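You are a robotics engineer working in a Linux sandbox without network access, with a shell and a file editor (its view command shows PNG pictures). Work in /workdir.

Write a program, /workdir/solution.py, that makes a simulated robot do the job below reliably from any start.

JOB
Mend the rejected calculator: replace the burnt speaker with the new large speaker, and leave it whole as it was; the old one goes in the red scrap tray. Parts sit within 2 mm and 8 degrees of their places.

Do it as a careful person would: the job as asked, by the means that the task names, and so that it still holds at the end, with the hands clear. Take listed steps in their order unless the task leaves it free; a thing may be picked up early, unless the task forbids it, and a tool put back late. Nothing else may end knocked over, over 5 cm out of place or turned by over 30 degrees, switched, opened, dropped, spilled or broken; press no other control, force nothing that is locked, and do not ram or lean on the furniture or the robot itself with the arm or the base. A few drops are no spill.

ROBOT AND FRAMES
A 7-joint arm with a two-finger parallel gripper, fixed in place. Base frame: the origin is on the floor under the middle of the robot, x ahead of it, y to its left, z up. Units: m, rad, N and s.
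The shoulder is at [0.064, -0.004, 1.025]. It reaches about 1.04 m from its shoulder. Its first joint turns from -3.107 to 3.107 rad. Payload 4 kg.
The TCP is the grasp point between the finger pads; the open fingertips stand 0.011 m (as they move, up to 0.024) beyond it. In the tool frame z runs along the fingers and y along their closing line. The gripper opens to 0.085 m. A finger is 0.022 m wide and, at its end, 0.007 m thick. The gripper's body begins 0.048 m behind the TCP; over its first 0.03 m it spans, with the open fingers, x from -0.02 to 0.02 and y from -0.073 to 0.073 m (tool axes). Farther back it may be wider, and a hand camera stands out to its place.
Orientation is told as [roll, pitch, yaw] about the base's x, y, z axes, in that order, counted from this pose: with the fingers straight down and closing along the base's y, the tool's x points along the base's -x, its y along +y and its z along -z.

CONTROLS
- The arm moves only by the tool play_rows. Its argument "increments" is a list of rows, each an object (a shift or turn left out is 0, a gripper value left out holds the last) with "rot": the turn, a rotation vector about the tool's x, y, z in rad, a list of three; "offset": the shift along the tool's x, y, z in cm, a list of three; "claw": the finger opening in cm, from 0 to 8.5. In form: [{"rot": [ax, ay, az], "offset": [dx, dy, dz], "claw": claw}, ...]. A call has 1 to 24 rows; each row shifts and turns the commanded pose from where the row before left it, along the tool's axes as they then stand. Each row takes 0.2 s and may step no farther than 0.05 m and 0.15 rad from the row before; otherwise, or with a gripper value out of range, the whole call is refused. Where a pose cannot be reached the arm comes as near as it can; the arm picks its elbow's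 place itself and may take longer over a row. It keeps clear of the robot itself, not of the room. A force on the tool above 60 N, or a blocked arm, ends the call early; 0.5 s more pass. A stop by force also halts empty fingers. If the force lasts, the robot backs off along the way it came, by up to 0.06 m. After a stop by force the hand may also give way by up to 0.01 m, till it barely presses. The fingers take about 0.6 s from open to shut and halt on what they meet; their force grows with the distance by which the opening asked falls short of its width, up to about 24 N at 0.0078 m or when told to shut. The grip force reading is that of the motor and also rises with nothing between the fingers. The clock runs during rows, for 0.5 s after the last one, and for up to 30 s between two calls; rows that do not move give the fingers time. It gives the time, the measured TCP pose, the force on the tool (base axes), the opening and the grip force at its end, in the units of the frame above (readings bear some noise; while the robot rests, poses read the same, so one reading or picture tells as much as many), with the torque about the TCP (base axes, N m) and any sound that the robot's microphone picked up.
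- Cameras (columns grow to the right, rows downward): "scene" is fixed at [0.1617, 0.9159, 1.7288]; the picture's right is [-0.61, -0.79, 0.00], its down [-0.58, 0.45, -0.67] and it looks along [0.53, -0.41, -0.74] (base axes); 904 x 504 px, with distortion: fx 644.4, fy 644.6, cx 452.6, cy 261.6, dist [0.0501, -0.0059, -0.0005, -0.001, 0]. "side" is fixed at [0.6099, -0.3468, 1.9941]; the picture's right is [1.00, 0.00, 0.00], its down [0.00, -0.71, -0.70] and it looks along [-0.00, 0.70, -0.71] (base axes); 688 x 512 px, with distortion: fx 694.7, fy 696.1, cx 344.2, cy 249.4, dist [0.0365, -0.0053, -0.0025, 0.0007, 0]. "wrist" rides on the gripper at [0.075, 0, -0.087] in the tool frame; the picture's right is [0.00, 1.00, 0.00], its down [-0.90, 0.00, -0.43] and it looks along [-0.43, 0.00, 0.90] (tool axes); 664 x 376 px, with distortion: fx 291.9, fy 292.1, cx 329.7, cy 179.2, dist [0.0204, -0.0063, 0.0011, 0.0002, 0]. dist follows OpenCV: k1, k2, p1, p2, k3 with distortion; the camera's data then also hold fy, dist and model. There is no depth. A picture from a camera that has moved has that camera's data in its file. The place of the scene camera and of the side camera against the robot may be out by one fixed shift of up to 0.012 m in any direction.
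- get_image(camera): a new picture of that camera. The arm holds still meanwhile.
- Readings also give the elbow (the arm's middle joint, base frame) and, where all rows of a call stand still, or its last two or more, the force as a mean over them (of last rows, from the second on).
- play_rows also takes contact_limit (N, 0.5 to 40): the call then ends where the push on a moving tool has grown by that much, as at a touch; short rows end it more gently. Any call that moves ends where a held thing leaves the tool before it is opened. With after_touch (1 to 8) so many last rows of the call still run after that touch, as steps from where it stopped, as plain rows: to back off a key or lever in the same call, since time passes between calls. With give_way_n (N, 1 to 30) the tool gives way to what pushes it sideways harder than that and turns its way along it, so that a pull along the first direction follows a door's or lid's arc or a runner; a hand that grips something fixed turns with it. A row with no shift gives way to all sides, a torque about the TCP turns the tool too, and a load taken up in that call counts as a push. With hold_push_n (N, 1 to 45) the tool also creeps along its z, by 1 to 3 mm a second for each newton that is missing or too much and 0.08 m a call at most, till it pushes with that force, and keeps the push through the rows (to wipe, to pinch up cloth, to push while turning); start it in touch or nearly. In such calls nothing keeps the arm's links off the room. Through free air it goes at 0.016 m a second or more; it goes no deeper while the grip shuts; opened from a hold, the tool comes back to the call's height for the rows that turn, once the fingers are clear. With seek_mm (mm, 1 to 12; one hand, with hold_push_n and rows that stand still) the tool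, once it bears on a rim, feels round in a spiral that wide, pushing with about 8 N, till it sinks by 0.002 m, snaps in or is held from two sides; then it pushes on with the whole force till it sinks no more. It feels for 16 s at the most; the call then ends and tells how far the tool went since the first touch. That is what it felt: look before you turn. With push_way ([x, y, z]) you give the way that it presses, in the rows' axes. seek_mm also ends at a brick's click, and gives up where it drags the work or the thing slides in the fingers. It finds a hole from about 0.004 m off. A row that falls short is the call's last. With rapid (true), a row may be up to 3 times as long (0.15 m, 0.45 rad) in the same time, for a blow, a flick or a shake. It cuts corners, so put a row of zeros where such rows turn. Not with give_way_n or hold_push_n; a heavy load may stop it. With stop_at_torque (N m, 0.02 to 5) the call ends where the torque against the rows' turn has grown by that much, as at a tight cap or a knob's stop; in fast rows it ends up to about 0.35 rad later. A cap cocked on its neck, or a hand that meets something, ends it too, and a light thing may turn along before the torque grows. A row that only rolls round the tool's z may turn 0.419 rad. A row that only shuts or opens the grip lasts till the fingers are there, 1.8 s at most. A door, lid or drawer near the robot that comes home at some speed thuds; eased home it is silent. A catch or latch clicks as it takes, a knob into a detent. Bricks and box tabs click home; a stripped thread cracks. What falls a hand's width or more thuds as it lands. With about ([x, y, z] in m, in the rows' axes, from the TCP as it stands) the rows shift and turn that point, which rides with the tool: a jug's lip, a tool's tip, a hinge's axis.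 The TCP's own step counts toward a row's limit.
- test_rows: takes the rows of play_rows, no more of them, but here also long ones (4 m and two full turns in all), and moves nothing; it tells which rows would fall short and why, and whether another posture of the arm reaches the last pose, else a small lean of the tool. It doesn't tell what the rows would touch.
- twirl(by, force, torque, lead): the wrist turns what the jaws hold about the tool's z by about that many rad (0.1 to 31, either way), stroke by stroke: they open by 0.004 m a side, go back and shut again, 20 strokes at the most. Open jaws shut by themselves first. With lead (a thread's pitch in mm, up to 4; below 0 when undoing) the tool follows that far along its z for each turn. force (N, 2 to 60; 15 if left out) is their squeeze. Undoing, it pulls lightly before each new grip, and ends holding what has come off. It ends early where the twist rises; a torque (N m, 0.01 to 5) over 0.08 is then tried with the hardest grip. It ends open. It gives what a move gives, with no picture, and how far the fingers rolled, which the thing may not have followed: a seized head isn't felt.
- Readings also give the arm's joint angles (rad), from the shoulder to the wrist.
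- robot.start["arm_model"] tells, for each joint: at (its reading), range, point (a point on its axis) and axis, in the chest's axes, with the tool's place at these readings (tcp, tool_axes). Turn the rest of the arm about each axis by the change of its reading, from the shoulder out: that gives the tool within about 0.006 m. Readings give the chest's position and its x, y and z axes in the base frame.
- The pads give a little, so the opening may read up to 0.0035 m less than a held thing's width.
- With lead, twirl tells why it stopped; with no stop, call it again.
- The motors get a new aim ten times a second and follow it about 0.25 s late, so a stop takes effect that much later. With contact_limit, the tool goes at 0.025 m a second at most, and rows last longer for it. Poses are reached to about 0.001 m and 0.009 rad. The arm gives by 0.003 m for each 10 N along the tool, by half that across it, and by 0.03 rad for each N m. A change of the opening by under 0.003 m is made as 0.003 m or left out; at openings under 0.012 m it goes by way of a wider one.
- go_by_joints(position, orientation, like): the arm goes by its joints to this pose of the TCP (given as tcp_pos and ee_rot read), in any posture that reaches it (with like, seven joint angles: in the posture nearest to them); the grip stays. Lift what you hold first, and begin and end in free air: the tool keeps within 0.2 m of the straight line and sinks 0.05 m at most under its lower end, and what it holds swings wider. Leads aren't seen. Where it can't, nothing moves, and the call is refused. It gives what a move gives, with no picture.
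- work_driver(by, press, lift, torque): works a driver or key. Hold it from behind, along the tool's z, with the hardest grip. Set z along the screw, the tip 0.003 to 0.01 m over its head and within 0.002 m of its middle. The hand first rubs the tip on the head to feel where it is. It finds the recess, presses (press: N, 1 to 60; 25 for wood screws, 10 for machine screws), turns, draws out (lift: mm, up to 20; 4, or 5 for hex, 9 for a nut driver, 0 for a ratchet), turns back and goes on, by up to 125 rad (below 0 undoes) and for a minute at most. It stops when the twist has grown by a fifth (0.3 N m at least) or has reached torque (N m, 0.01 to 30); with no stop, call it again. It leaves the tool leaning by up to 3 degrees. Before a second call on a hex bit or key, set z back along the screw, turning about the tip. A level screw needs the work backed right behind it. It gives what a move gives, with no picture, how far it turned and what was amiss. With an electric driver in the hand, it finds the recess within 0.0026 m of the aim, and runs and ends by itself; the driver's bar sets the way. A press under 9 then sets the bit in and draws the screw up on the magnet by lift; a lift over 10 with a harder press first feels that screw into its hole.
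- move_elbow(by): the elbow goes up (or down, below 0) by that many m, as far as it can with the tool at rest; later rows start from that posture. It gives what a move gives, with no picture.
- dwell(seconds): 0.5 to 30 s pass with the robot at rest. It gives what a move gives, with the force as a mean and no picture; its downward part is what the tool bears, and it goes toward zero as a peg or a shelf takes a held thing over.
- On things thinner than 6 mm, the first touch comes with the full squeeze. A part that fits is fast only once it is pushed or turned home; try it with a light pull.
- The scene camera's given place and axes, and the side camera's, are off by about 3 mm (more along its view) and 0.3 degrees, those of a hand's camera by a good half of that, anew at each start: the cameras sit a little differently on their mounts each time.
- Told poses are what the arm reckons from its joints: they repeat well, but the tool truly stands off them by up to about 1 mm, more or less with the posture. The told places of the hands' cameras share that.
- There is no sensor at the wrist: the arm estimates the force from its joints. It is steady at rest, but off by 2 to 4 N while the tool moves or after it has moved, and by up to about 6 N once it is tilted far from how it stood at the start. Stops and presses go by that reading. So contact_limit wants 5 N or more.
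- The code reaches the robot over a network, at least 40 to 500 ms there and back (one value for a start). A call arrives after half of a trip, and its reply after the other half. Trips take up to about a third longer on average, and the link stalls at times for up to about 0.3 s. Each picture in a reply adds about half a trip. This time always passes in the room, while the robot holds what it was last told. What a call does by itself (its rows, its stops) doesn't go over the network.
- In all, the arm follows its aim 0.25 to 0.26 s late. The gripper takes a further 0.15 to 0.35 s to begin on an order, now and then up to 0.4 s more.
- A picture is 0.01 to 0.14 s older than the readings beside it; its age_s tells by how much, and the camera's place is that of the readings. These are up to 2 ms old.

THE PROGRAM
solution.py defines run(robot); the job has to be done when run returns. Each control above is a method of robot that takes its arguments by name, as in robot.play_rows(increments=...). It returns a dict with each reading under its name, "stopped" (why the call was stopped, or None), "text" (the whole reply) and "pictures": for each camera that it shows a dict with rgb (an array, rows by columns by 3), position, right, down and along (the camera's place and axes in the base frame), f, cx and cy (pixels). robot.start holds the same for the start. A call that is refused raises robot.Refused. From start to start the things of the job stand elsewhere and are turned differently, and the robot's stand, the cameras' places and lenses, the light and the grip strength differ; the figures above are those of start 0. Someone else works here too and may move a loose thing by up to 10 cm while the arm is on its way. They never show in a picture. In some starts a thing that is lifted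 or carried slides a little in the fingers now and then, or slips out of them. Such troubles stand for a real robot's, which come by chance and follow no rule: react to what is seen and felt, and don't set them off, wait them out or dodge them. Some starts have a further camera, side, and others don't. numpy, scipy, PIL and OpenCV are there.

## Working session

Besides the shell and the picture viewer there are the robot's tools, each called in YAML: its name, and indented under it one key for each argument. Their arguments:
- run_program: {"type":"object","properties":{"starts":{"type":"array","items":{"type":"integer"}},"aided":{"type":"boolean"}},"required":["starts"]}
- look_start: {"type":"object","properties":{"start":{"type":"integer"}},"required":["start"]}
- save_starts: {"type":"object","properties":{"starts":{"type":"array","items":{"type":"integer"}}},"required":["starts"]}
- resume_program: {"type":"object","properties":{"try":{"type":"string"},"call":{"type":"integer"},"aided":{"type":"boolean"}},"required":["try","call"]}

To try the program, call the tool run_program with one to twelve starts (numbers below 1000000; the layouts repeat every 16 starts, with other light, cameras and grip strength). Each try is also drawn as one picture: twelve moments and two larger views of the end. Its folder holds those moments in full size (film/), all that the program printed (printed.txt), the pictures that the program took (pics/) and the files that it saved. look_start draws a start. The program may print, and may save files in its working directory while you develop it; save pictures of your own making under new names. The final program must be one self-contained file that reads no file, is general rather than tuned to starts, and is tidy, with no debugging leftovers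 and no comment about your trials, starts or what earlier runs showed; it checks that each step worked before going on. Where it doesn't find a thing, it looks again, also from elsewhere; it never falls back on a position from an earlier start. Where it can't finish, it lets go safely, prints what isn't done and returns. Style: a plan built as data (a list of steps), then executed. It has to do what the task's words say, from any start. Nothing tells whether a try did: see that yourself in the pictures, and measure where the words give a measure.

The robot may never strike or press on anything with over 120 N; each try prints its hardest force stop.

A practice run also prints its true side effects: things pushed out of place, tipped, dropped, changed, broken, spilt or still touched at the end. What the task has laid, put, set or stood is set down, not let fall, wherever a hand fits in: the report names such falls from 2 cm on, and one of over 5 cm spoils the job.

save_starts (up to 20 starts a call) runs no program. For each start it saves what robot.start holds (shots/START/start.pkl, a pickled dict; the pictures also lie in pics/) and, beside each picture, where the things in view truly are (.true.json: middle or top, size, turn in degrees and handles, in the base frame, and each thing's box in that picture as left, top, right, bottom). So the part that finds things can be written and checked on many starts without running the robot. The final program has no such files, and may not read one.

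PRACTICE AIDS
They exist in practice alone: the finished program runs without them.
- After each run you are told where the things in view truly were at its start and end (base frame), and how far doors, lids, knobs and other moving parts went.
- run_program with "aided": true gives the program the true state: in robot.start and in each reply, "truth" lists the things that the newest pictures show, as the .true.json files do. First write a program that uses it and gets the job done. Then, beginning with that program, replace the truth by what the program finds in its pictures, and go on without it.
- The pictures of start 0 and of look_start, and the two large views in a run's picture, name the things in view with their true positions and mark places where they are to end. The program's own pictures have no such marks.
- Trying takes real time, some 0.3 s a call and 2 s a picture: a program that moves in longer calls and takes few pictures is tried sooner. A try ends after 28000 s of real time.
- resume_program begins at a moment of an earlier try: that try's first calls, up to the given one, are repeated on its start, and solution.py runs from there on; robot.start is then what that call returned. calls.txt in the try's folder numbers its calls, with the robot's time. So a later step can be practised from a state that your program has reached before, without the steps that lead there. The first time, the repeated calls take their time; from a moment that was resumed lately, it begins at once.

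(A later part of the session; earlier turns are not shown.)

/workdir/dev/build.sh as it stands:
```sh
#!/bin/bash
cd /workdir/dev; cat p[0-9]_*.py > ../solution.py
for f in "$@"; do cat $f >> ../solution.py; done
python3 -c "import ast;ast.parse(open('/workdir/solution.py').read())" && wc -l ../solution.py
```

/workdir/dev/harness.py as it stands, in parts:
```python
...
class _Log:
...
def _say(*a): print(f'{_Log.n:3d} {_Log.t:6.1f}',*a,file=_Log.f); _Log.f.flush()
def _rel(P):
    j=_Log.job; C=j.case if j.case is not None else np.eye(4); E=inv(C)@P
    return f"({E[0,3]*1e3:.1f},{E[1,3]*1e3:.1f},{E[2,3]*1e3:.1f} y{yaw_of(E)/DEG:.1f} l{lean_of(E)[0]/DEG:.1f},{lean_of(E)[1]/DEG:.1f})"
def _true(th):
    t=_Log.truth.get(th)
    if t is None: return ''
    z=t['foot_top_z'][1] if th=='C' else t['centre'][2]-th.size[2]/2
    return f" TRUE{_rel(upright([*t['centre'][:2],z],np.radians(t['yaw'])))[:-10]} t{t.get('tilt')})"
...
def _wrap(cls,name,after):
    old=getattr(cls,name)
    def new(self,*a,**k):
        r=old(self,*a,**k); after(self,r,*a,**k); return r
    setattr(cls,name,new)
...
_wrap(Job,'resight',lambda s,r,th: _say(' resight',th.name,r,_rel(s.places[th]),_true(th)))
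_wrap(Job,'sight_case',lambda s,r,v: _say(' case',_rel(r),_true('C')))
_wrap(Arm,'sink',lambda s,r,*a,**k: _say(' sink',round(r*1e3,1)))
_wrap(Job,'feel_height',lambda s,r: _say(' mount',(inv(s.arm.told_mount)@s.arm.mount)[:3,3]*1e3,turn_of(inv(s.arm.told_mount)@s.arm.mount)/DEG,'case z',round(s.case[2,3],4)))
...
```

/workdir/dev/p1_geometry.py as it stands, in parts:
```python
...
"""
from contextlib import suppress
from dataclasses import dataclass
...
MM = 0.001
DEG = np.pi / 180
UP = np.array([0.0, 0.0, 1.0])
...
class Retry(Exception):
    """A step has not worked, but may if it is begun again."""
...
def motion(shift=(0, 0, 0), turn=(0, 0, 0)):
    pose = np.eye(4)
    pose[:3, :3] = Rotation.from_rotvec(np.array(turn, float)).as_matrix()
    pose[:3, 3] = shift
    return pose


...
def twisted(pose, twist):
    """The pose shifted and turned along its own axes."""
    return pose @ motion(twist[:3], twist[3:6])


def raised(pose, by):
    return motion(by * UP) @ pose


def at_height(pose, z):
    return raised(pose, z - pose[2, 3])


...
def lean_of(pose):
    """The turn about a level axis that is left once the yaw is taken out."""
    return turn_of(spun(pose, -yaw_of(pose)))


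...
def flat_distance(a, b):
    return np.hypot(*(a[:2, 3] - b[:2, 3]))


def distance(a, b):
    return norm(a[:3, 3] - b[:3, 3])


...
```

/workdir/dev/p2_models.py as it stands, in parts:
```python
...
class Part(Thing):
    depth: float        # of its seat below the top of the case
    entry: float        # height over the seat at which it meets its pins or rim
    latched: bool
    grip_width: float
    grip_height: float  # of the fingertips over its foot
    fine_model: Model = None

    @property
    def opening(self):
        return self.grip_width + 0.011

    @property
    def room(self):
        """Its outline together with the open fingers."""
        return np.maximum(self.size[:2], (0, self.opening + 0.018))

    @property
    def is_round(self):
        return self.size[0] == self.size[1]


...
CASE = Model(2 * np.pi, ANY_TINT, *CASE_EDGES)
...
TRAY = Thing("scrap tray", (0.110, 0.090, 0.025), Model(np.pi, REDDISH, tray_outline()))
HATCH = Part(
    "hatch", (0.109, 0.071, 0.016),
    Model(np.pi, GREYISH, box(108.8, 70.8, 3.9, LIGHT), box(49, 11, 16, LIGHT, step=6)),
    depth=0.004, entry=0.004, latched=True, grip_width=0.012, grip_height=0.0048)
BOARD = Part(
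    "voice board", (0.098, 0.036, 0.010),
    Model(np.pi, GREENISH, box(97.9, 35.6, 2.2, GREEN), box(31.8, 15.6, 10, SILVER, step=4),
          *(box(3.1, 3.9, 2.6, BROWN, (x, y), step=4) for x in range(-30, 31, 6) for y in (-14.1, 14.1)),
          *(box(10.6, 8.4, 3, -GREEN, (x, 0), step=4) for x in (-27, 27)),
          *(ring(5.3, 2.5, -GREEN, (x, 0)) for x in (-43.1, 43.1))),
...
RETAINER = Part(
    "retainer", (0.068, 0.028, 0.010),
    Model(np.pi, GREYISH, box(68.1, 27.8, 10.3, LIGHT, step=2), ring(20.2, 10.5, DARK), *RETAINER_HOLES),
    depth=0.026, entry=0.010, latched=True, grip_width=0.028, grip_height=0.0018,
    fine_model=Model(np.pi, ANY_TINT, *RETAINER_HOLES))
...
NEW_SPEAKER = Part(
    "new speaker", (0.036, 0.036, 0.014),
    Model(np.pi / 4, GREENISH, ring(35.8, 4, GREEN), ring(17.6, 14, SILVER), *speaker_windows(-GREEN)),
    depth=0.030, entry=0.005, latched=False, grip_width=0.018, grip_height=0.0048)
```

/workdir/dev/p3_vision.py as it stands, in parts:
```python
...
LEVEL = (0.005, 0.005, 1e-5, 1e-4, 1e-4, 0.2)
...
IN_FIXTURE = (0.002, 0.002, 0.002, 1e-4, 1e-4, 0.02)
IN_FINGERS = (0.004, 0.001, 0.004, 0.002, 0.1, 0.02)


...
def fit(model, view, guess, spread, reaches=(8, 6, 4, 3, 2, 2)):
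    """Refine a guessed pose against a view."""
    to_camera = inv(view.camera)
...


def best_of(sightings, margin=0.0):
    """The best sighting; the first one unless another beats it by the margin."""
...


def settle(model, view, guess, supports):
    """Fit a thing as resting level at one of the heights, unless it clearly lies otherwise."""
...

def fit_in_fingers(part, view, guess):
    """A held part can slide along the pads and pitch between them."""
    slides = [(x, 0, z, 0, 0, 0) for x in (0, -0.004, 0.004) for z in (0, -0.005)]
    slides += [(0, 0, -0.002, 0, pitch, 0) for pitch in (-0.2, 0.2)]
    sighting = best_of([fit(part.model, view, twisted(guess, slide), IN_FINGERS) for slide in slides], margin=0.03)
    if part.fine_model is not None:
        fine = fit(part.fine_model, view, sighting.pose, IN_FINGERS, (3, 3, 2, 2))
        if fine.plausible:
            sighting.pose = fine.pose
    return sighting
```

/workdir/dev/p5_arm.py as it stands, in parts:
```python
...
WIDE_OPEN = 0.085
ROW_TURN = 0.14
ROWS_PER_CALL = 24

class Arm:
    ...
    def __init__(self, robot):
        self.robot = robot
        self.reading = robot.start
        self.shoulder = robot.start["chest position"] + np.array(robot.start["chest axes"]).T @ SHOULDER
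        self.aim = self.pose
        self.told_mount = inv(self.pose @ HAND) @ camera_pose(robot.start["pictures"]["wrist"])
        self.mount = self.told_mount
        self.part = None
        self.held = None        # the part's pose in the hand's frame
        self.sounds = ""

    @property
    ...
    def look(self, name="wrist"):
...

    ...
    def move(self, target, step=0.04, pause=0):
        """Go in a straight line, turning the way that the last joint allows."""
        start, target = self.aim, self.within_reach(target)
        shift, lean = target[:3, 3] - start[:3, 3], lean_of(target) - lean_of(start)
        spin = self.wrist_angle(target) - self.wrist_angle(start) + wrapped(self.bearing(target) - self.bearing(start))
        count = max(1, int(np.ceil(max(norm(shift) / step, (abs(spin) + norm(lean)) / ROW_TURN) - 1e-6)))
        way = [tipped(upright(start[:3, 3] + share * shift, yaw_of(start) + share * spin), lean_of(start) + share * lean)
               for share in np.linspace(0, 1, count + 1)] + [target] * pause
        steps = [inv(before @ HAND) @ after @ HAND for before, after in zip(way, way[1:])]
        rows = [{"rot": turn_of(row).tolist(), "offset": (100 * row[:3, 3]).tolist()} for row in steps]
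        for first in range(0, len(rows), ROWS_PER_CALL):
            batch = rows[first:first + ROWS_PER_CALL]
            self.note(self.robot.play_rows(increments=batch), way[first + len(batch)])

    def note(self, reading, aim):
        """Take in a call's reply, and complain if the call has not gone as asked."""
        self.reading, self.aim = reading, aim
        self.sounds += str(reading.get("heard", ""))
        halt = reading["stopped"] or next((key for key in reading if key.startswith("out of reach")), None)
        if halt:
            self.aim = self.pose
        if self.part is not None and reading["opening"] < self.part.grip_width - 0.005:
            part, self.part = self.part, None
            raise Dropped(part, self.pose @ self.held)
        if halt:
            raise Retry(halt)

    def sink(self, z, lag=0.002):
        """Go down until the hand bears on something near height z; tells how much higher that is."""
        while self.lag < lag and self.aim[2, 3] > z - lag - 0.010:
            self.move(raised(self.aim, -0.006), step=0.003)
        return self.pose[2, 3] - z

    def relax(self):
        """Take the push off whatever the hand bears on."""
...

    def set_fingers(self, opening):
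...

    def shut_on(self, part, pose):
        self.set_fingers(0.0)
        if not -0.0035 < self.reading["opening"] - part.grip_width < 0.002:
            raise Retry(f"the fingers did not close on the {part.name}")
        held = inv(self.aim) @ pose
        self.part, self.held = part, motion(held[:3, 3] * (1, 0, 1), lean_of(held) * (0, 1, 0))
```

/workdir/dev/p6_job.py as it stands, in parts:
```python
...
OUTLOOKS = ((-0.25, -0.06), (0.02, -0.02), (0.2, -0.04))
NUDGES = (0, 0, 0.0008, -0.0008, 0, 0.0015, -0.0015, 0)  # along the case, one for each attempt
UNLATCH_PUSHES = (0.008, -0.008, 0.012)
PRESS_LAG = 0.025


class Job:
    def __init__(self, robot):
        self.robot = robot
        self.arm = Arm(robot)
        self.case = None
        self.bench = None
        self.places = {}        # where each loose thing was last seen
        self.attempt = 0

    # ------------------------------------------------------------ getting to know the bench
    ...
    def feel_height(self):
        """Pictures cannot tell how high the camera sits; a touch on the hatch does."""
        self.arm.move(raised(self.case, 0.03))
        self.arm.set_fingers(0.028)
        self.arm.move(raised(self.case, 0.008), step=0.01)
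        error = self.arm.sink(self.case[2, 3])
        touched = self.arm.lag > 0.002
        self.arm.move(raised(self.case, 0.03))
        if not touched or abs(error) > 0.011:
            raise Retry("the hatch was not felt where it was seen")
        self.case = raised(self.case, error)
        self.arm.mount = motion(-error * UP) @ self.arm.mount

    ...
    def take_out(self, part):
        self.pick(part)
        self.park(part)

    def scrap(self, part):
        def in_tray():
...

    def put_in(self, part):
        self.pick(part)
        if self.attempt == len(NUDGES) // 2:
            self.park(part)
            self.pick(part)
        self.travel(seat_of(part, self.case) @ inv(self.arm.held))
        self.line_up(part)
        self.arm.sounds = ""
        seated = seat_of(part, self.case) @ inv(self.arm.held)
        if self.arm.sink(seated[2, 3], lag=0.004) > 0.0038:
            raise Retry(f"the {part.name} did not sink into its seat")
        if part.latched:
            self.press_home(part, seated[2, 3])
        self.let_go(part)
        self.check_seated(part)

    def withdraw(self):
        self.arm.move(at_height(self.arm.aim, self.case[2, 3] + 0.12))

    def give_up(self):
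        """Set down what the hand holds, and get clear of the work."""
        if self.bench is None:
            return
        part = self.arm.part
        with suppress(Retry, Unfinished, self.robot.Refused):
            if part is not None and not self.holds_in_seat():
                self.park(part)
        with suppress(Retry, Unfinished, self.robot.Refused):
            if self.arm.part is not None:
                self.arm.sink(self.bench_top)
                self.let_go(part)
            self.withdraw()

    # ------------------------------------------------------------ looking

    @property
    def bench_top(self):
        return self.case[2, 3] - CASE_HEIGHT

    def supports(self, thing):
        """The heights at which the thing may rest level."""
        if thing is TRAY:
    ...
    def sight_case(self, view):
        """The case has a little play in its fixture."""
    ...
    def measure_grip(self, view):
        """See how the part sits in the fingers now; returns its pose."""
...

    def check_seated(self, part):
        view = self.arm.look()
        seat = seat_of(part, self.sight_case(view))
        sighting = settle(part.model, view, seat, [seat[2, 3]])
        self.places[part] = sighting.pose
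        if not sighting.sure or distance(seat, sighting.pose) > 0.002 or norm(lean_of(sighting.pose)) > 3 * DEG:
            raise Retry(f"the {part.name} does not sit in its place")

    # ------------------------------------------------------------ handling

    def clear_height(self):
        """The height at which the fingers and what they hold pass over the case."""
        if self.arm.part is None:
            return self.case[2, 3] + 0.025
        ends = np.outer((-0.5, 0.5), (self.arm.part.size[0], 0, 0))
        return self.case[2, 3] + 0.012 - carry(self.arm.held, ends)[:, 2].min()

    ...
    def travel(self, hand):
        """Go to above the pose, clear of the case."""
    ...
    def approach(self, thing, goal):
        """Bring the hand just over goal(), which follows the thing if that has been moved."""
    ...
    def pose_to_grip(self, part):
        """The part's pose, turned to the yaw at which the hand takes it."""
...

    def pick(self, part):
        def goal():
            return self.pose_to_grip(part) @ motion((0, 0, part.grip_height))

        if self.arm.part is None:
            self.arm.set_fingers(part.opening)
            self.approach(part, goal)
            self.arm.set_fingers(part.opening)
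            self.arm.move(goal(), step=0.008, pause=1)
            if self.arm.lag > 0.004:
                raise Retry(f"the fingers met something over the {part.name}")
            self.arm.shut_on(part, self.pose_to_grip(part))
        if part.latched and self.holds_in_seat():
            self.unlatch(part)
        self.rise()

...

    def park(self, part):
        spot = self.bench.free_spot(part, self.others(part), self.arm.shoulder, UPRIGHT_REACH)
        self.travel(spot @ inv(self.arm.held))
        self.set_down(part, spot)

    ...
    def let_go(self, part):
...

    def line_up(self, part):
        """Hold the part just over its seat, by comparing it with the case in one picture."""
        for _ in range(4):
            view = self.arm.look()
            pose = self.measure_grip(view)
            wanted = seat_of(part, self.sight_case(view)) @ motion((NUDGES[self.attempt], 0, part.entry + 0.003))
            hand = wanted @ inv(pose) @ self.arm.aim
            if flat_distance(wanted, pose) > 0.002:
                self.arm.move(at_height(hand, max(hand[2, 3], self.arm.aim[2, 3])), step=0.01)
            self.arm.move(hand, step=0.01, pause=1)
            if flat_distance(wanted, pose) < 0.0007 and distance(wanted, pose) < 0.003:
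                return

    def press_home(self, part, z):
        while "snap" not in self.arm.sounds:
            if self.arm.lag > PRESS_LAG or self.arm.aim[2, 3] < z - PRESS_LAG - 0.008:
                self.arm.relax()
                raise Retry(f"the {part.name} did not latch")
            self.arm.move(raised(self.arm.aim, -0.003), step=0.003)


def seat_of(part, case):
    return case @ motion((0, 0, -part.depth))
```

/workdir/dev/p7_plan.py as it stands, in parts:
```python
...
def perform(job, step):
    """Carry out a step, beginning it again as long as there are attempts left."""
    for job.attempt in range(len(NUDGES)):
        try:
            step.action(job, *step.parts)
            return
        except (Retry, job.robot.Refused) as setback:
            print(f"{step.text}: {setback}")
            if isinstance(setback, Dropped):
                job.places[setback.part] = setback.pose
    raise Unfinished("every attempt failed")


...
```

```bash
cd /workdir; head -42 runs/017_start100/log.txt | cut -c1-150; for s in 100 101 102 103 104 105; do grep "   arm" runs/017_start$s/log.txt | awk '{printf "%s ", $8}' | cut -c1-420; echo; done
```

```text
  0    0.0 STEP find the calculator
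  0    0.0  case? (467.7,530.1,796.1 y-45.1 l-0.0,-0.0) m 0.85 s 0.84
  1    5.4    arm (467.9,529.9,971.0 y-45.1 l-0.0,-0.0) lag -0.1 F[-1.3 -0.5  0.6] op 85.1 q7 1.46  
  2    5.4    look wrist 0
  2    5.4  case? (461.5,515.3,797.5 y-44.9 l0.0,0.0) m 0.99 s 0.92
  2    5.4 STEP calibrate the hand camera
  3   11.5    arm (-0.5,-0.1,46.9 y179.7 l-0.0,-0.0) lag 0.9 F[-1.4  0.4 -1. ] op 85.1 q7 -1.44  
  4   12.4    arm (-0.4,-0.1,47.0 y179.9 l-0.0,-0.0) lag 1.0 F[-1.5  0.5 -1. ] op 85.1 q7 -1.44  
  5   12.4    look wrist 1
  6   16.3    arm (0.4,0.3,47.3 y-90.1 l-0.1,-0.1) lag 1.3 F[ 0.4  0.2 -1. ] op 85.1 q7 0.01  
  7   16.3    look wrist 2
  8   20.3    arm (0.2,-0.0,47.3 y-0.2 l0.1,-0.0) lag 1.3 F[-3.3 -0.3 -1.8] op 85.1 q7 1.45  
  9   20.3    look wrist 3
  9   20.3 STEP feel the height of the case
 10   21.7    arm (0.1,-0.0,31.4 y-0.3 l0.1,-0.0) lag 1.4 F[-3.3 -0.1  0.4] op 85.1 q7 1.45  
 11   23.3    arm (0.0,-0.3,31.1 y-0.3 l0.1,-0.0) lag 1.1 F[-2.9 -0.1 -0.3] op 28.5 q7 1.45  
 12   24.6    arm (-0.1,-0.3,9.5 y-0.3 l0.1,-0.0) lag 1.5 F[-1.5  0.4  0.1] op 28.5 q7 1.45  
 13   25.8    arm (-0.0,0.0,3.2 y-0.3 l0.1,-0.0) lag 1.2 F[-0.9  0.5 -0.6] op 28.5 q7 1.45  
 14   27.0    arm (-0.0,0.0,0.3 y-0.3 l0.1,-0.0) lag 4.3 F[-1.4  0.1  3.7] op 28.5 q7 1.45  
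 14   27.0  sink 0.3
 15   28.1    arm (0.7,0.1,31.4 y-0.3 l0.2,-0.0) lag 1.4 F[-1.4 -1.2 -1.2] op 28.5 q7 1.45  
 15   28.1 STEP find the tray, the new speaker and free places
 16   29.8    arm (-0.0,-0.7,31.3 y-0.3 l0.1,-0.0) lag 1.6 F[-0.8 -1.2 -1.5] op 85.1 q7 1.45  
 17   31.0    arm (0.6,-0.2,46.0 y-0.3 l0.1,-0.0) lag 1.0 F[-0.1 -0.3 -2.8] op 85.1 q7 1.45  
 18   33.5    arm (-249.8,-60.4,175.9 y-0.1 l1.6,0.8) lag 0.9 F[-1.2 -0.6 -0.5] op 85.1 q7 1.06  
 19   33.5    look wrist 4
 20   36.3    arm (20.7,-20.1,175.9 y-0.1 l0.2,0.1) lag 0.9 F[-1.1 -0.8 -1.6] op 85.1 q7 1.49  
 21   36.3    look wrist 5
 22   38.7    arm (200.2,-40.4,176.3 y-0.1 l0.2,0.1) lag 1.3 F[-1.9  1.5  0.1] op 85.1 q7 1.77  
 23   38.7    look wrist 6
 23   38.7  find (39.2,-26.8,-40.0 y-179.3 l-0.0,-0.0) m 0.00 s 1.00
 23   38.7  find (182.7,30.4,-40.0 y134.5 l-0.0,0.0) m 0.99 s 0.99
 23   38.7  find (182.9,30.5,-44.5 y134.5 l-0.2,-0.0) m 0.97 s 1.00
 23   38.7  find (-71.3,36.5,-40.0 y64.8 l-0.0,-0.0) m 0.00 s 0.90
 23   38.7  find (188.5,-81.6,-40.0 y72.3 l-0.0,-0.0) m 0.91 s 0.90
 23   38.7  find (187.5,-82.1,-40.0 y72.0 l-0.0,-0.0) m 0.94 s 1.00
 23   38.7 STEP take the hatch off
 24   42.9    arm (200.2,-40.4,176.4 y-0.1 l0.1,-0.0) lag 1.4 F[-1.8  1.4  0. ] op 23.2 q7 1.77  
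 25   45.4    arm (0.0,-0.2,26.1 y-0.1 l0.1,-0.0) lag 1.1 F[ 0.  -0.4 -0.9] op 23.2 q7 1.46  
 26   45.4    look wrist 7
 26   45.4  settle (0.1,0.0,-4.0 y-0.0 l-0.0,-0.0) m 0.89 s 0.76
 26   45.4  resight hatch True (0.1,0.0,-4.0 y-0.0 l-0.0,-0.0) 
-0.1 0.9 1.0 1.3 1.3 1.4 1.1 1.5 1.2 4.3 1.4 1.6 1.0 0.9 0.9 1.3 1.4 1.1 1.5 0.8 2.1 0.5 1.1 -0.8 -2.5 -3.4 4.2 1.5 1.7 1.2 1.6 1.5 4.2 0.9 1.5 1.8 1.3 0.7 0.8 0.9 1.4 0.8 1.7 0.1 1.4 1.3 0.5 1.6 2.0 4.8 1.3 2.7 2.4 2.1 1.9 1.7 1.7 2.2 0.5 0.4 -1.6 -3.2 -2.8 2.0 2.7 2.3 1.8 1.9 6.6 1.5 1.9 2.3 2.2 1.9 2.1 1.5 1.7 1.8 1.8 2.0 2.3 2.3 2.1 2.1 1.6 1.9 1.9 2.2 1.9 1.8 2.1 1.5 2.1 1.6 7.4 0.9 1.4 1.8 1.4 2.3 1.6 2.0 2.2 2

-0.1 0.2 0.5 0.9 0.7 0.3 0.5 0.6 0.7 6.4 0.4 1.0 0.8 1.2 1.1 1.0 0.9 0.8 1.1 0.9 1.3 0.5 1.1 -0.7 -2.4 -3.3 2.3 1.4 1.2 1.1 1.3 1.4 4.4 1.3 1.5 2.1 1.7 1.3 1.5 1.2 1.3 1.4 1.4 -0.1 2.0 1.5 1.7 1.6 1.9 5.6 1.4 1.8 2.0 2.0 1.7 1.9 1.8 2.0 0.5 0.6 -1.1 -1.4 1.4 2.2 1.1 2.5 1.8 1.8 2.3 2.1 1.7 2.0 1.3 1.5 1.8 1.4 2.7 1.8 1.8 6.2 1.6 1.7 1.9 2.1 1.7 2.1 2.3 1.8 1.3 1.8 1.7 1.2 1.8 2.0 1.9 7.5 1.4 1.6 2.4 2.0 0.9 1.7 1.8 2

0.0 -1.4 -1.2 -1.3 -0.6 -0.8 -1.0 -1.0 -0.7 2.2 -1.3 -0.4 -0.6 -0.6 -0.1 -0.5 -0.5 -0.3 -0.1 -0.4 0.1 0.5 0.3 -1.6 -3.4 -4.8 -6.2 -0.2 0.1 -0.4 -0.1 0.2 -0.3 3.8 0.5 0.0 0.5 0.1 0.1 0.2 -0.1 0.4 0.5 0.5 -1.5 -2.5 -0.4 0.1 0.2 0.0 0.0 4.7 1.0 -0.1 0.5 0.1 0.3 0.1 0.4 0.4 0.5 0.4 -1.6 -3.6 -3.0 -4.8 -1.7 -0.0 0.1 0.0 0.5 -0.1 0.6 0.6 -0.1 0.4 0.5 0.5 0.3 0.2 0.5 6.2 0.6 -0.8 0.2 0.0 0.1 -0.4 0.1 0.8 -0.1 -0.5 -0.3 -0.7

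-0.5 0.4 -0.2 -0.6 -0.5 -0.3 -0.5 -0.4 2.0 -0.3 -0.2 0.3 0.1 -0.7 -0.3 -0.8 -0.7 -0.5 -0.2 0.2 0.5 0.5 -1.5 -3.4 -5.3 -7.1 -8.8 0.9 0.2 0.7 -0.7 -0.5 -0.6 4.2 0.7 0.2 0.1 -0.2 -0.2 -0.4 -0.2 0.2 0.5 0.4 -1.6 -3.5 -5.1 -6.9 -7.6 -0.4 -0.6 -0.4 -0.6 0.1 5.4 0.7 -0.1 -0.1 -0.1 -0.6 -0.1 -0.7 -0.5 0.5 0.5 -1.5 -3.4 -4.1 -0.2 -0.4 -0.1 0.2 0.4 5.7 0.7 0.7 0.1 -0.1 -0.9 -0.1 0.1 1.0 -0.0 0.1 -0.3 0.7 2.2 0.6 -0.0 0.3 -1.0 

-0.1 -0.7 -0.7 -0.9 -1.1 -1.1 -0.9 -1.5 -1.2 4.4 -0.4 -0.9 -0.8 -1.0 -0.8 -0.2 -0.1 -0.7 -0.4 -0.1 0.4 0.5 0.2 -1.7 -3.4 -4.9 -6.3 0.3 -0.7 -0.3 -0.6 -0.2 -0.3 4.2 0.5 0.0 -0.1 -0.3 -0.2 0.1 -0.1 0.1 0.5 0.4 -1.6 -3.5 -3.2 -0.4 0.3 -0.2 -0.3 -0.1 5.3 0.9 0.0 -0.3 -0.4 0.1 0.1 -0.3 0.1 0.5 0.5 -1.4 -3.2 -3.4 0.3 0.2 0.8 0.2 0.5 6.1 0.9 -0.4 1.0 0.8 0.4 0.2 0.2 1.1 -0.1 0.1 -0.6 -0.0 0.2 4.9 0.5 0.4 0.5 0.3 0.2 0.1 0.7

-0.6 -0.1 0.0 0.1 0.3 0.4 -0.1 -0.3 0.0 4.9 0.2 0.2 0.0 -0.6 -0.1 0.2 0.3 0.4 0.5 0.2 0.5 0.5 0.3 -1.6 -3.3 -5.0 -5.9 0.1 1.1 0.7 0.1 0.1 0.4 3.8 0.8 0.5 0.6 0.4 0.1 0.6 -0.1 0.1 0.5 0.5 -1.5 -3.4 -5.1 -0.1 0.7 0.6 0.5 0.7 5.1 0.9 0.7 0.6 0.5 0.6 0.2 0.9 0.6 0.5 0.3 -1.7 -3.5 -2.4 0.9 0.9 0.6 0.7 1.0 5.6 0.9 0.9 1.0 0.7 -0.1 0.5 1.0 1.3 1.1 0.3 0.3 0.5 0.4 6.2 0.7 0.6 0.5 1.4 0.7 0.6 1.0 1.4 0.7 0.2 0.5 0.7 0.4 0.5 5
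```

```bash
cd /workdir/dev; python3 - <<'EOF'
import re
def sub(f,a,b,n=1):
    s=open(f).read(); assert s.count(a)>=1,(f,a); 
    assert n!=1 or s.count(a)==1,(f,a,s.count(a))
    open(f,'w').write(s.replace(a,b))
sub('p1_geometry.py','from contextlib import suppress','import re\nfrom contextlib import suppress')
# arm
sub('p5_arm.py','''        self.sounds = ""
''','''        self.click = None       # the last sound of a latch: "pop" or "snap"
''')
sub('p5_arm.py','''        self.sounds += str(reading.get("heard", ""))
''','''        for click in re.findall("pop|snap", str(reading.get("heard", ""))):
            self.click = click
''')
sub('p5_arm.py','''            self.note(self.robot.play_rows(increments=batch), way[first + len(batch)])
''','''            self.note(self.robot.play_rows(increments=batch), way[first + len(batch)])
        if pause and distance(self.pose, self.aim) < DRIFT:
            self.aim = motion((self.pose - self.aim)[:3, 3] / 2) @ self.aim
''')
sub('p5_arm.py','''        """Go in a straight line, turning the way that the last joint allows."""
''','''        """Go in a straight line, turning the way that the last joint allows.

        Rows are relative, so the aim is a reckoning; a pause in free air takes out its drift."""
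''')
sub('p5_arm.py','ROW_TURN = 0.14\n','DRIFT = 0.003\nROW_TURN = 0.14\n')
sub('p5_arm.py','def sink(self, z, lag=0.002):','def sink(self, z, lag=TOUCH):')
sub('p5_arm.py','DRIFT = 0.003\n','DRIFT = 0.003\nTOUCH = 0.0025                          # the lag that counts as a touch\n')
sub('p5_arm.py','held = inv(self.aim) @ pose','held = inv(self.pose) @ pose')
# vision
sub('p3_vision.py','''IN_FINGERS = (0.004, 0.001, 0.004, 0.002, 0.1, 0.02)
''','''AS_GRIPPED = (0.002, 0.001, 1e-5, 0.002, 1e-4, 0.02)
SLID = (0.004, 0.001, 0.004, 0.002, 0.1, 0.02)
''')
s=open('p3_vision.py').read(); i=s.index('def fit_in_fingers')
open('p3_vision.py','w').write(s[:i]+'''def fit_in_fingers(part, view, guess):
    """Fit a held part as it was gripped, unless it has clearly slid along the pads or pitched."""
    slides = [(x, 0, z, 0, 0, 0) for x in (0, -0.004, 0.004) for z in (0, -0.005)]
    slides += [(0, 0, -0.002, 0, pitch, 0) for pitch in (-0.2, 0.2)]
    slid = best_of([fit(part.model, view, twisted(guess, slide), SLID) for slide in slides], margin=0.03)
    sighting = best_of([fit(part.model, view, guess, AS_GRIPPED), slid], margin=0.08)
    if part.fine_model is not None:
        fine = fit(part.fine_model, view, sighting.pose, SLID if sighting is slid else AS_GRIPPED, (3, 3, 2, 2))
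        if fine.plausible:
            sighting.pose = fine.pose
    return sighting


''')
# job
J='p6_job.py'
sub(J,'''NUDGES = (0, 0, 0.0008, -0.0008, 0, 0.0015, -0.0015, 0)  # along the case, one for each attempt
UNLATCH_PUSHES = (0.008, -0.008, 0.012)
PRESS_LAG = 0.025
''','''NUDGES = np.array([(0, 0), (1, 0), (-1, 0), (0, 1), (0, -1), (2, 0), (-2, 0)]) * MM
UNLATCH_PUSHES = (0.008, 0.012, 0.016)
TRIAL_LIFT = 0.007                                      # less than the height of the fixture's walls
PRESS_LAG = 0.025
ATTEMPTS = 8
''')
sub(J,'''        self.attempt = 0
''','''        self.latched = {HATCH, BOARD, RETAINER}
        self.attempt = 0
''')
sub(J,'touched = self.arm.lag > 0.002','touched = self.arm.lag > TOUCH')
sub(J,'''        self.arm.move(raised(self.case, 0.008), step=0.01)
''','''        self.arm.move(raised(self.case, 0.012), step=0.01, pause=1)
''')
sub(J,'''        self.pick(part)
        self.park(part)

    def scrap''','''        self.grasp(part)
        if part in self.latched:
            self.unlatch(part)
        self.park(part)

    def scrap''')
sub(J,'''        self.pick(part)
        self.approach(TRAY''','''        self.grasp(part)
        self.approach(TRAY''')
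s=open(J).read(); i=s.index('    def put_in'); j=s.index('    def withdraw')
s=s[:i]+'''    def put_in(self, part):
        if self.arm.click != "snap":
            if self.arm.part is not None and self.attempt % 3 == 2:
                self.park(part)
            self.grasp(part)
            self.line_up(part)
            self.lower_in(part)
        if self.arm.part is not None:
            self.let_go(part)
        self.check_seated(part)

'''+s[j:]
i=s.index('    def give_up'); j=s.index('    # ------------------------------------------------------------ looking')
s=s[:i]+'''    def give_up(self):
        """Set down what the hand holds, and get clear of the work."""
        if self.bench is None:
            return
        part = self.arm.part
        with suppress(Retry, Unfinished, self.robot.Refused):
            if part is not None and part not in self.latched:
                self.park(part)
        with suppress(Retry, Unfinished, self.robot.Refused):
            if self.arm.part is not None:
                self.arm.sink(self.bench_top)
                self.let_go(part)
            self.withdraw()

'''+s[j:]
i=s.index('    def check_seated'); j=s.index('    # ------------------------------------------------------------ handling')
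s=s[:i]+'''    def has_come_out(self, part):
        """With the hand a little raised: the part has come up, and the case has not."""
        view = self.arm.look()
        case = best_of([fit(CASE, view, raised(self.case, lift), IN_FIXTURE) for lift in (0, TRIAL_LIFT)]).pose
        rise = self.measure_grip(view)[2, 3] - seat_of(part, case)[2, 3]
        return case[2, 3] < self.case[2, 3] + TRIAL_LIFT / 2 and (self.arm.click == "pop" or rise > TRIAL_LIFT / 2)

    def check_seated(self, part):
        view = self.arm.look()
        case = self.sight_case(view)
        seat = seat_of(part, case)
        if part.latches:
            sighting = fit(part.model, view, seat, LEVEL)
            seated = sighting.plausible and self.arm.click == "snap"
        else:
            sighting = settle(part.model, view, seat, [seat[2, 3]])
            seated = sighting.sure and norm(lean_of(sighting.pose)) < 3 * DEG
        self.places[part] = sighting.pose
        if not seated or distance(seat, sighting.pose) > 0.002:
            raise Retry(f"the {part.name} does not sit in its place")
        if part is NEW_SPEAKER:
            self.speaker_offset = (inv(seat) @ sighting.pose)[:3, 3] * (1, 1, 0)

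'''+s[j:]
i=s.index('    def pick(self'); j=s.index('    def park(self')
s=s[:i]+'''    def grasp(self, part):
        def goal():
            return self.pose_to_grip(part) @ motion((0, 0, part.grip_height))

        if self.arm.part is not None:
            return
        self.arm.set_fingers(part.opening)
        self.approach(part, goal)
        self.arm.set_fingers(part.opening)
        self.arm.move(goal(), step=0.008, pause=1)
        if self.arm.lag > 0.004:
            raise Retry(f"the fingers met something over the {part.name}")
        self.arm.shut_on(part, self.pose_to_grip(part))

    def unlatch(self, part):
        """The case lies loose, so it is pushed against its fixture's wall while the part is pulled."""
        start = self.arm.aim
        for push in UNLATCH_PUSHES:
            for pull in np.arange(0, 0.03, 0.002):
                if self.arm.click == "pop" or self.arm.pose[2, 3] > start[2, 3] + 0.004:
                    break
                self.arm.move(start @ motion((0, push + pull / 4, pull)), step=0.004)
            self.arm.move(raised(start, max(TRIAL_LIFT, pull if self.arm.click == "pop" else 0)), pause=1)
            if self.has_come_out(part):
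                self.latched.remove(part)
                return
            self.arm.click = None
            self.arm.move(start, step=0.004)
        self.let_go(part)
        raise Retry(f"the {part.name} does not come out")

'''+s[j:]
i=s.index('    def line_up'); j=s.index('def seat_of')
s=s[:i]+'''    def line_up(self, part):
        """Hold the part just over its seat, by comparing it with the case in one picture.

        The retainer has to pass over both its pins and the speaker's magnet."""
        over_seat = motion((part is RETAINER) * self.speaker_offset / 2 + (part.entry + 0.003) * UP)
        self.travel(seat_of(part, self.case) @ inv(self.arm.held))
        for _ in range(4):
            view = self.arm.look()
            pose = self.measure_grip(view)
            wanted = seat_of(part, self.sight_case(view)) @ over_seat
            hand = wanted @ inv(pose) @ self.arm.aim
            if flat_distance(wanted, pose) > 0.002:
                self.arm.move(at_height(hand, max(hand[2, 3], self.arm.aim[2, 3])), step=0.01)
            self.arm.move(hand, step=0.01, pause=1)
            if flat_distance(wanted, pose) < 0.0007 and distance(wanted, pose) < 0.003:
                return

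    def lower_in(self, part):
        """Where the part lands on a pin or rim, lift it and try a little to the side."""
        above = self.arm.aim
        z = (seat_of(part, self.case) @ inv(self.arm.held))[2, 3]
        for nudge in NUDGES:
            if nudge.any():
                self.arm.move(at_height(self.arm.aim, above[2, 3]))
                self.arm.move(above @ motion((*nudge, 0)))
            if self.arm.sink(z, lag=0.004) < 0.0038 or self.arm.click == "snap":
                return self.press_home(part, z)
        raise Retry(f"the {part.name} did not sink into its seat")

    def press_home(self, part, z):
        while part.latches and self.arm.click != "snap":
            if self.arm.lag > PRESS_LAG or self.arm.aim[2, 3] < z - PRESS_LAG - 0.008:
                self.arm.relax()
                raise Retry(f"the {part.name} did not latch")
            self.arm.move(raised(self.arm.aim, -0.003), step=0.003)


'''+s[j:]
s=s.replace('''        self.latched = {HATCH, BOARD, RETAINER}
''','''        self.latched = {HATCH, BOARD, RETAINER}     # still to be freed
        self.speaker_offset = np.zeros(3)           # of the new speaker from the middle of its seat
''')
open(J,'w').write(s)
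sub('p2_models.py','    latched: bool','    latches: bool')
sub('p2_models.py','latched=','latches=',0)
sub('p7_plan.py','''    for job.attempt in range(len(NUDGES)):''','''    job.arm.click = None
    for job.attempt in range(ATTEMPTS):''')
sub('harness.py',"_wrap(Arm,'sink'","_wrap(Job,'has_come_out',lambda s,r,p: _say(' out',r))\n_wrapf('fit',lambda r,m,*a,**k: m is CASE and _say(' casefit',_rel(r.pose),f'm {r.match:.2f} s {r.seen:.2f}'))\n_wrap(Arm,'sink'")
sub('harness.py',"_wrap(Job,'sight_case',lambda s,r,v: _say(' case',_rel(r),_true('C')))","_wrap(Job,'sight_case',lambda s,r,v: _Log.truth and _say(' case',_true('C')))")
EOF
grep -n "pick(\|holds_in_seat\|sounds" p*.py; ./build.sh harness.py
```

```text
1222 ../solution.py
```

run_program:
  starts: [100,101,106,107,108,109]
  aided: true

```text
start 100: the program ran to its end; ended at 264 s after 202 calls; force stops 0; side effects: none; picture: runs/019_start100/film.png
truly, at the start (base frame, m): large speaker middle [0.539, 0.33, 0.767], turned 27.0 degrees; service hatch middle [0.463, 0.52, 0.804], turned -45.0 degrees; red scrap tray top [0.614, 0.412, 0.764], turned -90.0 degrees; rejected calculator middle [0.463, 0.52, 0.783], turned -45.0 degrees
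truly, at the end (base frame, m): large speaker middle [0.462, 0.52, 0.777], turned 45.0 degrees; service hatch middle [0.463, 0.52, 0.804], turned -45.0 degrees; burnt speaker middle [0.613, 0.412, 0.771], turned -46.0 degrees; red scrap tray top [0.614, 0.412, 0.764], turned -91.0 degrees; rejected calculator middle [0.463, 0.52, 0.783], turned -45.0 degrees; scrap tray middle [0.614, 0.412, 0.772], turned -91.0 degrees; marker pen middle [0.643, 0.643, 0.769], turned -39.0 degrees; hand brush middle [0.7, 0.488, 0.799], turned -42.0 degrees; cross screwdriver middle [0.693, 0.693, 0.775], turned -49.0 degrees; pliers middle [0.746, 0.743, 0.768], turned -37.0 degrees; desk fan vanes middle [0.501, 0.913, 1.025], turned to 0.0 degrees (shut 0.0, open 180.0); desk fan speed dial middle [0.473, 0.908, 0.807], turned to 0.0 degrees (shut 0.0, open 120.0); desk fan middle [0.542, 0.92, 0.959], turned -80.0 degrees
truly, parts that move: desk fan vanes turns from 0 (shut) to 180 (open) degrees: 0 at the start, 0 to 0 on the way, 0 at the end; desk fan speed dial turns from 0 (shut) to 120 (open) degrees: 0 at the start, 0 to 0 on the way, 0 at the end; top drawer unit drawer slides from 0 (shut) to 455 (open) mm: 0 at the start, 0 to 0 on the way, 0 at the end
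The calculator has its new speaker and is whole again; the burnt one is in the scrap tray.
calls 202 pics 50 t 264 cpu 11

start 101: the program ran to its end; ended at 246 s after 205 calls; force stops 0; side effects: none; picture: runs/019_start101/film.png
truly, at the start (base frame, m): large speaker middle [0.434, 0.294, 0.767], turned 1.0 degrees; service hatch middle [0.392, 0.449, 0.804], turned -45.0 degrees; red scrap tray top [0.567, 0.235, 0.764], turned -27.0 degrees; rejected calculator middle [0.392, 0.449, 0.783], turned -45.0 degrees
truly, at the end (base frame, m): large speaker middle [0.393, 0.449, 0.777], turned 0.0 degrees; service hatch middle [0.392, 0.449, 0.804], turned -45.0 degrees; burnt speaker middle [0.567, 0.234, 0.771], turned -45.0 degrees; red scrap tray top [0.567, 0.235, 0.764], turned -27.0 degrees; rejected calculator middle [0.392, 0.449, 0.783], turned -45.0 degrees; marker pen middle [0.573, 0.573, 0.769], turned -39.0 degrees; hand brush middle [0.63, 0.417, 0.799], turned -42.0 degrees; scrap tray middle [0.567, 0.235, 0.772], turned -27.0 degrees; cross screwdriver middle [0.622, 0.622, 0.775], turned -49.0 degrees; pliers middle [0.675, 0.672, 0.768], turned -37.0 degrees; desk fan vanes middle [0.431, 0.842, 1.025], turned to 0.0 degrees (shut 0.0, open 180.0); desk fan speed dial middle [0.402, 0.837, 0.807], turned to 0.0 degrees (shut 0.0, open 120.0); desk fan middle [0.471, 0.849, 0.959], turned -80.0 degrees
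truly, parts that move: desk fan vanes turns from 0 (shut) to 180 (open) degrees: 0 at the start, 0 to 0 on the way, 0 at the end; desk fan speed dial turns from 0 (shut) to 120 (open) degrees: 0 at the start, 0 to 0 on the way, 0 at the end; top drawer unit drawer slides from 0 (shut) to 455 (open) mm: 0 at the start, 0 to 0 on the way, 0 at the end
The calculator has its new speaker and is whole again; the burnt one is in the scrap tray.
calls 205 pics 52 t 246 cpu 10

start 106: the program ran to its end; ended at 308 s after 204 calls; force stops 0; side effects: none; picture: runs/019_start106/film.png
truly, at the start (base frame, m): large speaker middle [0.566, 0.342, 0.767], turned -70.0 degrees; service hatch middle [0.499, 0.484, 0.804], turned -45.0 degrees; red scrap tray top [0.659, 0.272, 0.764], turned -59.0 degrees; rejected calculator middle [0.499, 0.484, 0.783], turned -45.0 degrees
truly, at the end (base frame, m): large speaker middle [0.499, 0.486, 0.777], turned -89.0 degrees; service hatch middle [0.499, 0.485, 0.804], turned -45.0 degrees; burnt speaker middle [0.657, 0.273, 0.771], turned -46.0 degrees; red scrap tray top [0.659, 0.272, 0.764], turned -59.0 degrees; rejected calculator middle [0.499, 0.485, 0.783], turned -45.0 degrees; marker pen middle [0.679, 0.608, 0.769], turned -39.0 degrees; hand brush middle [0.736, 0.452, 0.799], turned -42.0 degrees; scrap tray middle [0.659, 0.272, 0.772], turned -59.0 degrees; cross screwdriver middle [0.728, 0.658, 0.775], turned -49.0 degrees; pliers middle [0.781, 0.708, 0.768], turned -37.0 degrees; desk fan vanes middle [0.537, 0.877, 1.025], turned to 0.0 degrees (shut 0.0, open 180.0); desk fan speed dial middle [0.508, 0.873, 0.807], turned to 0.0 degrees (shut 0.0, open 120.0); desk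 fan middle [0.578, 0.885, 0.959], turned -80.0 degrees
truly, parts that move: desk fan vanes turns from 0 (shut) to 180 (open) degrees: 0 at the start, 0 to 0 on the way, 0 at the end; desk fan speed dial turns from 0 (shut) to 120 (open) degrees: 0 at the start, 0 to 0 on the way, 0 at the end; top drawer unit drawer slides from 0 (shut) to 455 (open) mm: 0 at the start, 0 to 0 on the way, 0 at the end
The calculator has its new speaker and is whole again; the burnt one is in the scrap tray.
calls 204 pics 50 t 308 cpu 9

start 107: the program ran to its end; ended at 234 s after 213 calls; force stops 0; side effects: none; picture: runs/019_start107/film.png
truly, at the start (base frame, m): large speaker middle [0.553, 0.381, 0.767], turned -6.0 degrees; service hatch middle [0.498, 0.555, 0.804], turned -45.0 degrees; red scrap tray top [0.696, 0.406, 0.764], turned -71.0 degrees
truly, at the end (base frame, m): large speaker middle [0.498, 0.556, 0.777], turned 0.0 degrees; service hatch middle [0.498, 0.556, 0.804], turned -45.0 degrees; burnt speaker middle [0.696, 0.406, 0.771], turned -46.0 degrees; red scrap tray top [0.696, 0.406, 0.764], turned -71.0 degrees; rejected calculator middle [0.498, 0.556, 0.783], turned -45.0 degrees; marker pen middle [0.679, 0.679, 0.769], turned -39.0 degrees; hand brush middle [0.735, 0.523, 0.799], turned -42.0 degrees; scrap tray middle [0.696, 0.406, 0.772], turned -71.0 degrees; cross screwdriver middle [0.728, 0.729, 0.775], turned -49.0 degrees; pliers middle [0.781, 0.779, 0.768], turned -37.0 degrees; desk fan vanes middle [0.536, 0.948, 1.025], turned to 0.0 degrees (shut 0.0, open 180.0); desk fan speed dial middle [0.508, 0.943, 0.807], turned to 0.0 degrees (shut 0.0, open 120.0); desk fan middle [0.577, 0.956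, 0.959], turned -80.0 degrees
truly, parts that move: desk fan vanes turns from 0 (shut) to 180 (open) degrees: 0 at the start, 0 to 0 on the way, 0 at the end; desk fan speed dial turns from 0 (shut) to 120 (open) degrees: 0 at the start, 0 to 0 on the way, 0 at the end; top drawer unit drawer slides from 0 (shut) to 455 (open) mm: 0 at the start, 0 to 0 on the way, 0 at the end
take the voice board out: the voice board slipped out of the fingers
The calculator has its new speaker and is whole again; the burnt one is in the scrap tray.
calls 213 pics 52 t 234 cpu 11

start 108: the program ran to its end; ended at 261 s after 206 calls; force stops 0; side effects: none; picture: runs/019_start108/film.png
truly, at the start (base frame, m): large speaker middle [0.523, 0.384, 0.767], turned -47.0 degrees; service hatch middle [0.569, 0.485, 0.804], turned -45.0 degrees; red scrap tray top [0.678, 0.358, 0.764], turned -38.0 degrees
truly, at the end (base frame, m): large speaker middle [0.569, 0.484, 0.777], turned 45.0 degrees; service hatch middle [0.569, 0.485, 0.804], turned -45.0 degrees; burnt speaker middle [0.677, 0.358, 0.771], turned -45.0 degrees; red scrap tray top [0.678, 0.358, 0.764], turned -38.0 degrees; rejected calculator middle [0.569, 0.485, 0.783], turned -45.0 degrees; scrap tray middle [0.678, 0.358, 0.772], turned -38.0 degrees; marker pen middle [0.749, 0.608, 0.769], turned -39.0 degrees; hand brush middle [0.806, 0.453, 0.799], turned -42.0 degrees; cross screwdriver middle [0.799, 0.658, 0.775], turned -49.0 degrees; pliers middle [0.851, 0.708, 0.768], turned -37.0 degrees; desk fan vanes middle [0.607, 0.878, 1.025], turned to 0.0 degrees (shut 0.0, open 180.0); desk fan speed dial middle [0.579, 0.873, 0.807], turned to 0.0 degrees (shut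 0.0, open 120.0); desk fan middle [0.648, 0.885, 0.959], turned -80.0 degrees
truly, parts that move: desk fan vanes turns from 0 (shut) to 180 (open) degrees: 0 at the start, 0 to 0 on the way, 0 at the end; desk fan speed dial turns from 0 (shut) to 120 (open) degrees: 0 at the start, 0 to 0 on the way, 0 at the end; top drawer unit drawer slides from 0 (shut) to 455 (open) mm: 0 at the start, 0 to 0 on the way, 0 at the end
The calculator has its new speaker and is whole again; the burnt one is in the scrap tray.
calls 206 pics 51 t 260 cpu 9

start 109: the program ran to its end; ended at 244 s after 217 calls; force stops 0; side effects: none; picture: runs/019_start109/film.png
truly, at the start (base frame, m): large speaker middle [0.495, 0.362, 0.767], turned -90.0 degrees; service hatch middle [0.392, 0.449, 0.804], turned -45.0 degrees; red scrap tray top [0.562, 0.278, 0.764], turned 25.0 degrees; rejected calculator middle [0.392, 0.449, 0.783], turned -45.0 degrees
truly, at the end (base frame, m): large speaker middle [0.393, 0.45, 0.777], turned -90.0 degrees; service hatch middle [0.392, 0.45, 0.804], turned -45.0 degrees; burnt speaker middle [0.563, 0.279, 0.771], turned -45.0 degrees; red scrap tray top [0.562, 0.278, 0.764], turned 25.0 degrees; rejected calculator middle [0.392, 0.45, 0.783], turned -45.0 degrees; marker pen middle [0.573, 0.573, 0.769], turned -39.0 degrees; hand brush middle [0.629, 0.417, 0.799], turned -42.0 degrees; scrap tray middle [0.562, 0.278, 0.772], turned 25.0 degrees; cross screwdriver middle [0.622, 0.622, 0.775], turned -49.0 degrees; pliers middle [0.675, 0.672, 0.768], turned -37.0 degrees; desk fan vanes middle [0.43, 0.842, 1.025], turned to 0.0 degrees (shut 0.0, open 180.0); desk fan speed dial middle [0.402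, 0.837, 0.807], turned to 0.0 degrees (shut 0.0, open 120.0); desk fan middle [0.471, 0.85, 0.959], turned -80.0 degrees
truly, parts that move: desk fan vanes turns from 0 (shut) to 180 (open) degrees: 0 at the start, 0 to 0 on the way, 0 at the end; desk fan speed dial turns from 0 (shut) to 120 (open) degrees: 0 at the start, 0 to 0 on the way, 0 at the end; top drawer unit drawer slides from 0 (shut) to 455 (open) mm: 0 at the start, 0 to 0 on the way, 0 at the end
feel the height of the case: stopped in row 2: the held thing left the tool; the commanded pose is now the measured one
The calculator has its new speaker and is whole again; the burnt one is in the scrap tray.
calls 217 pics 49 t 244 cpu 9
```

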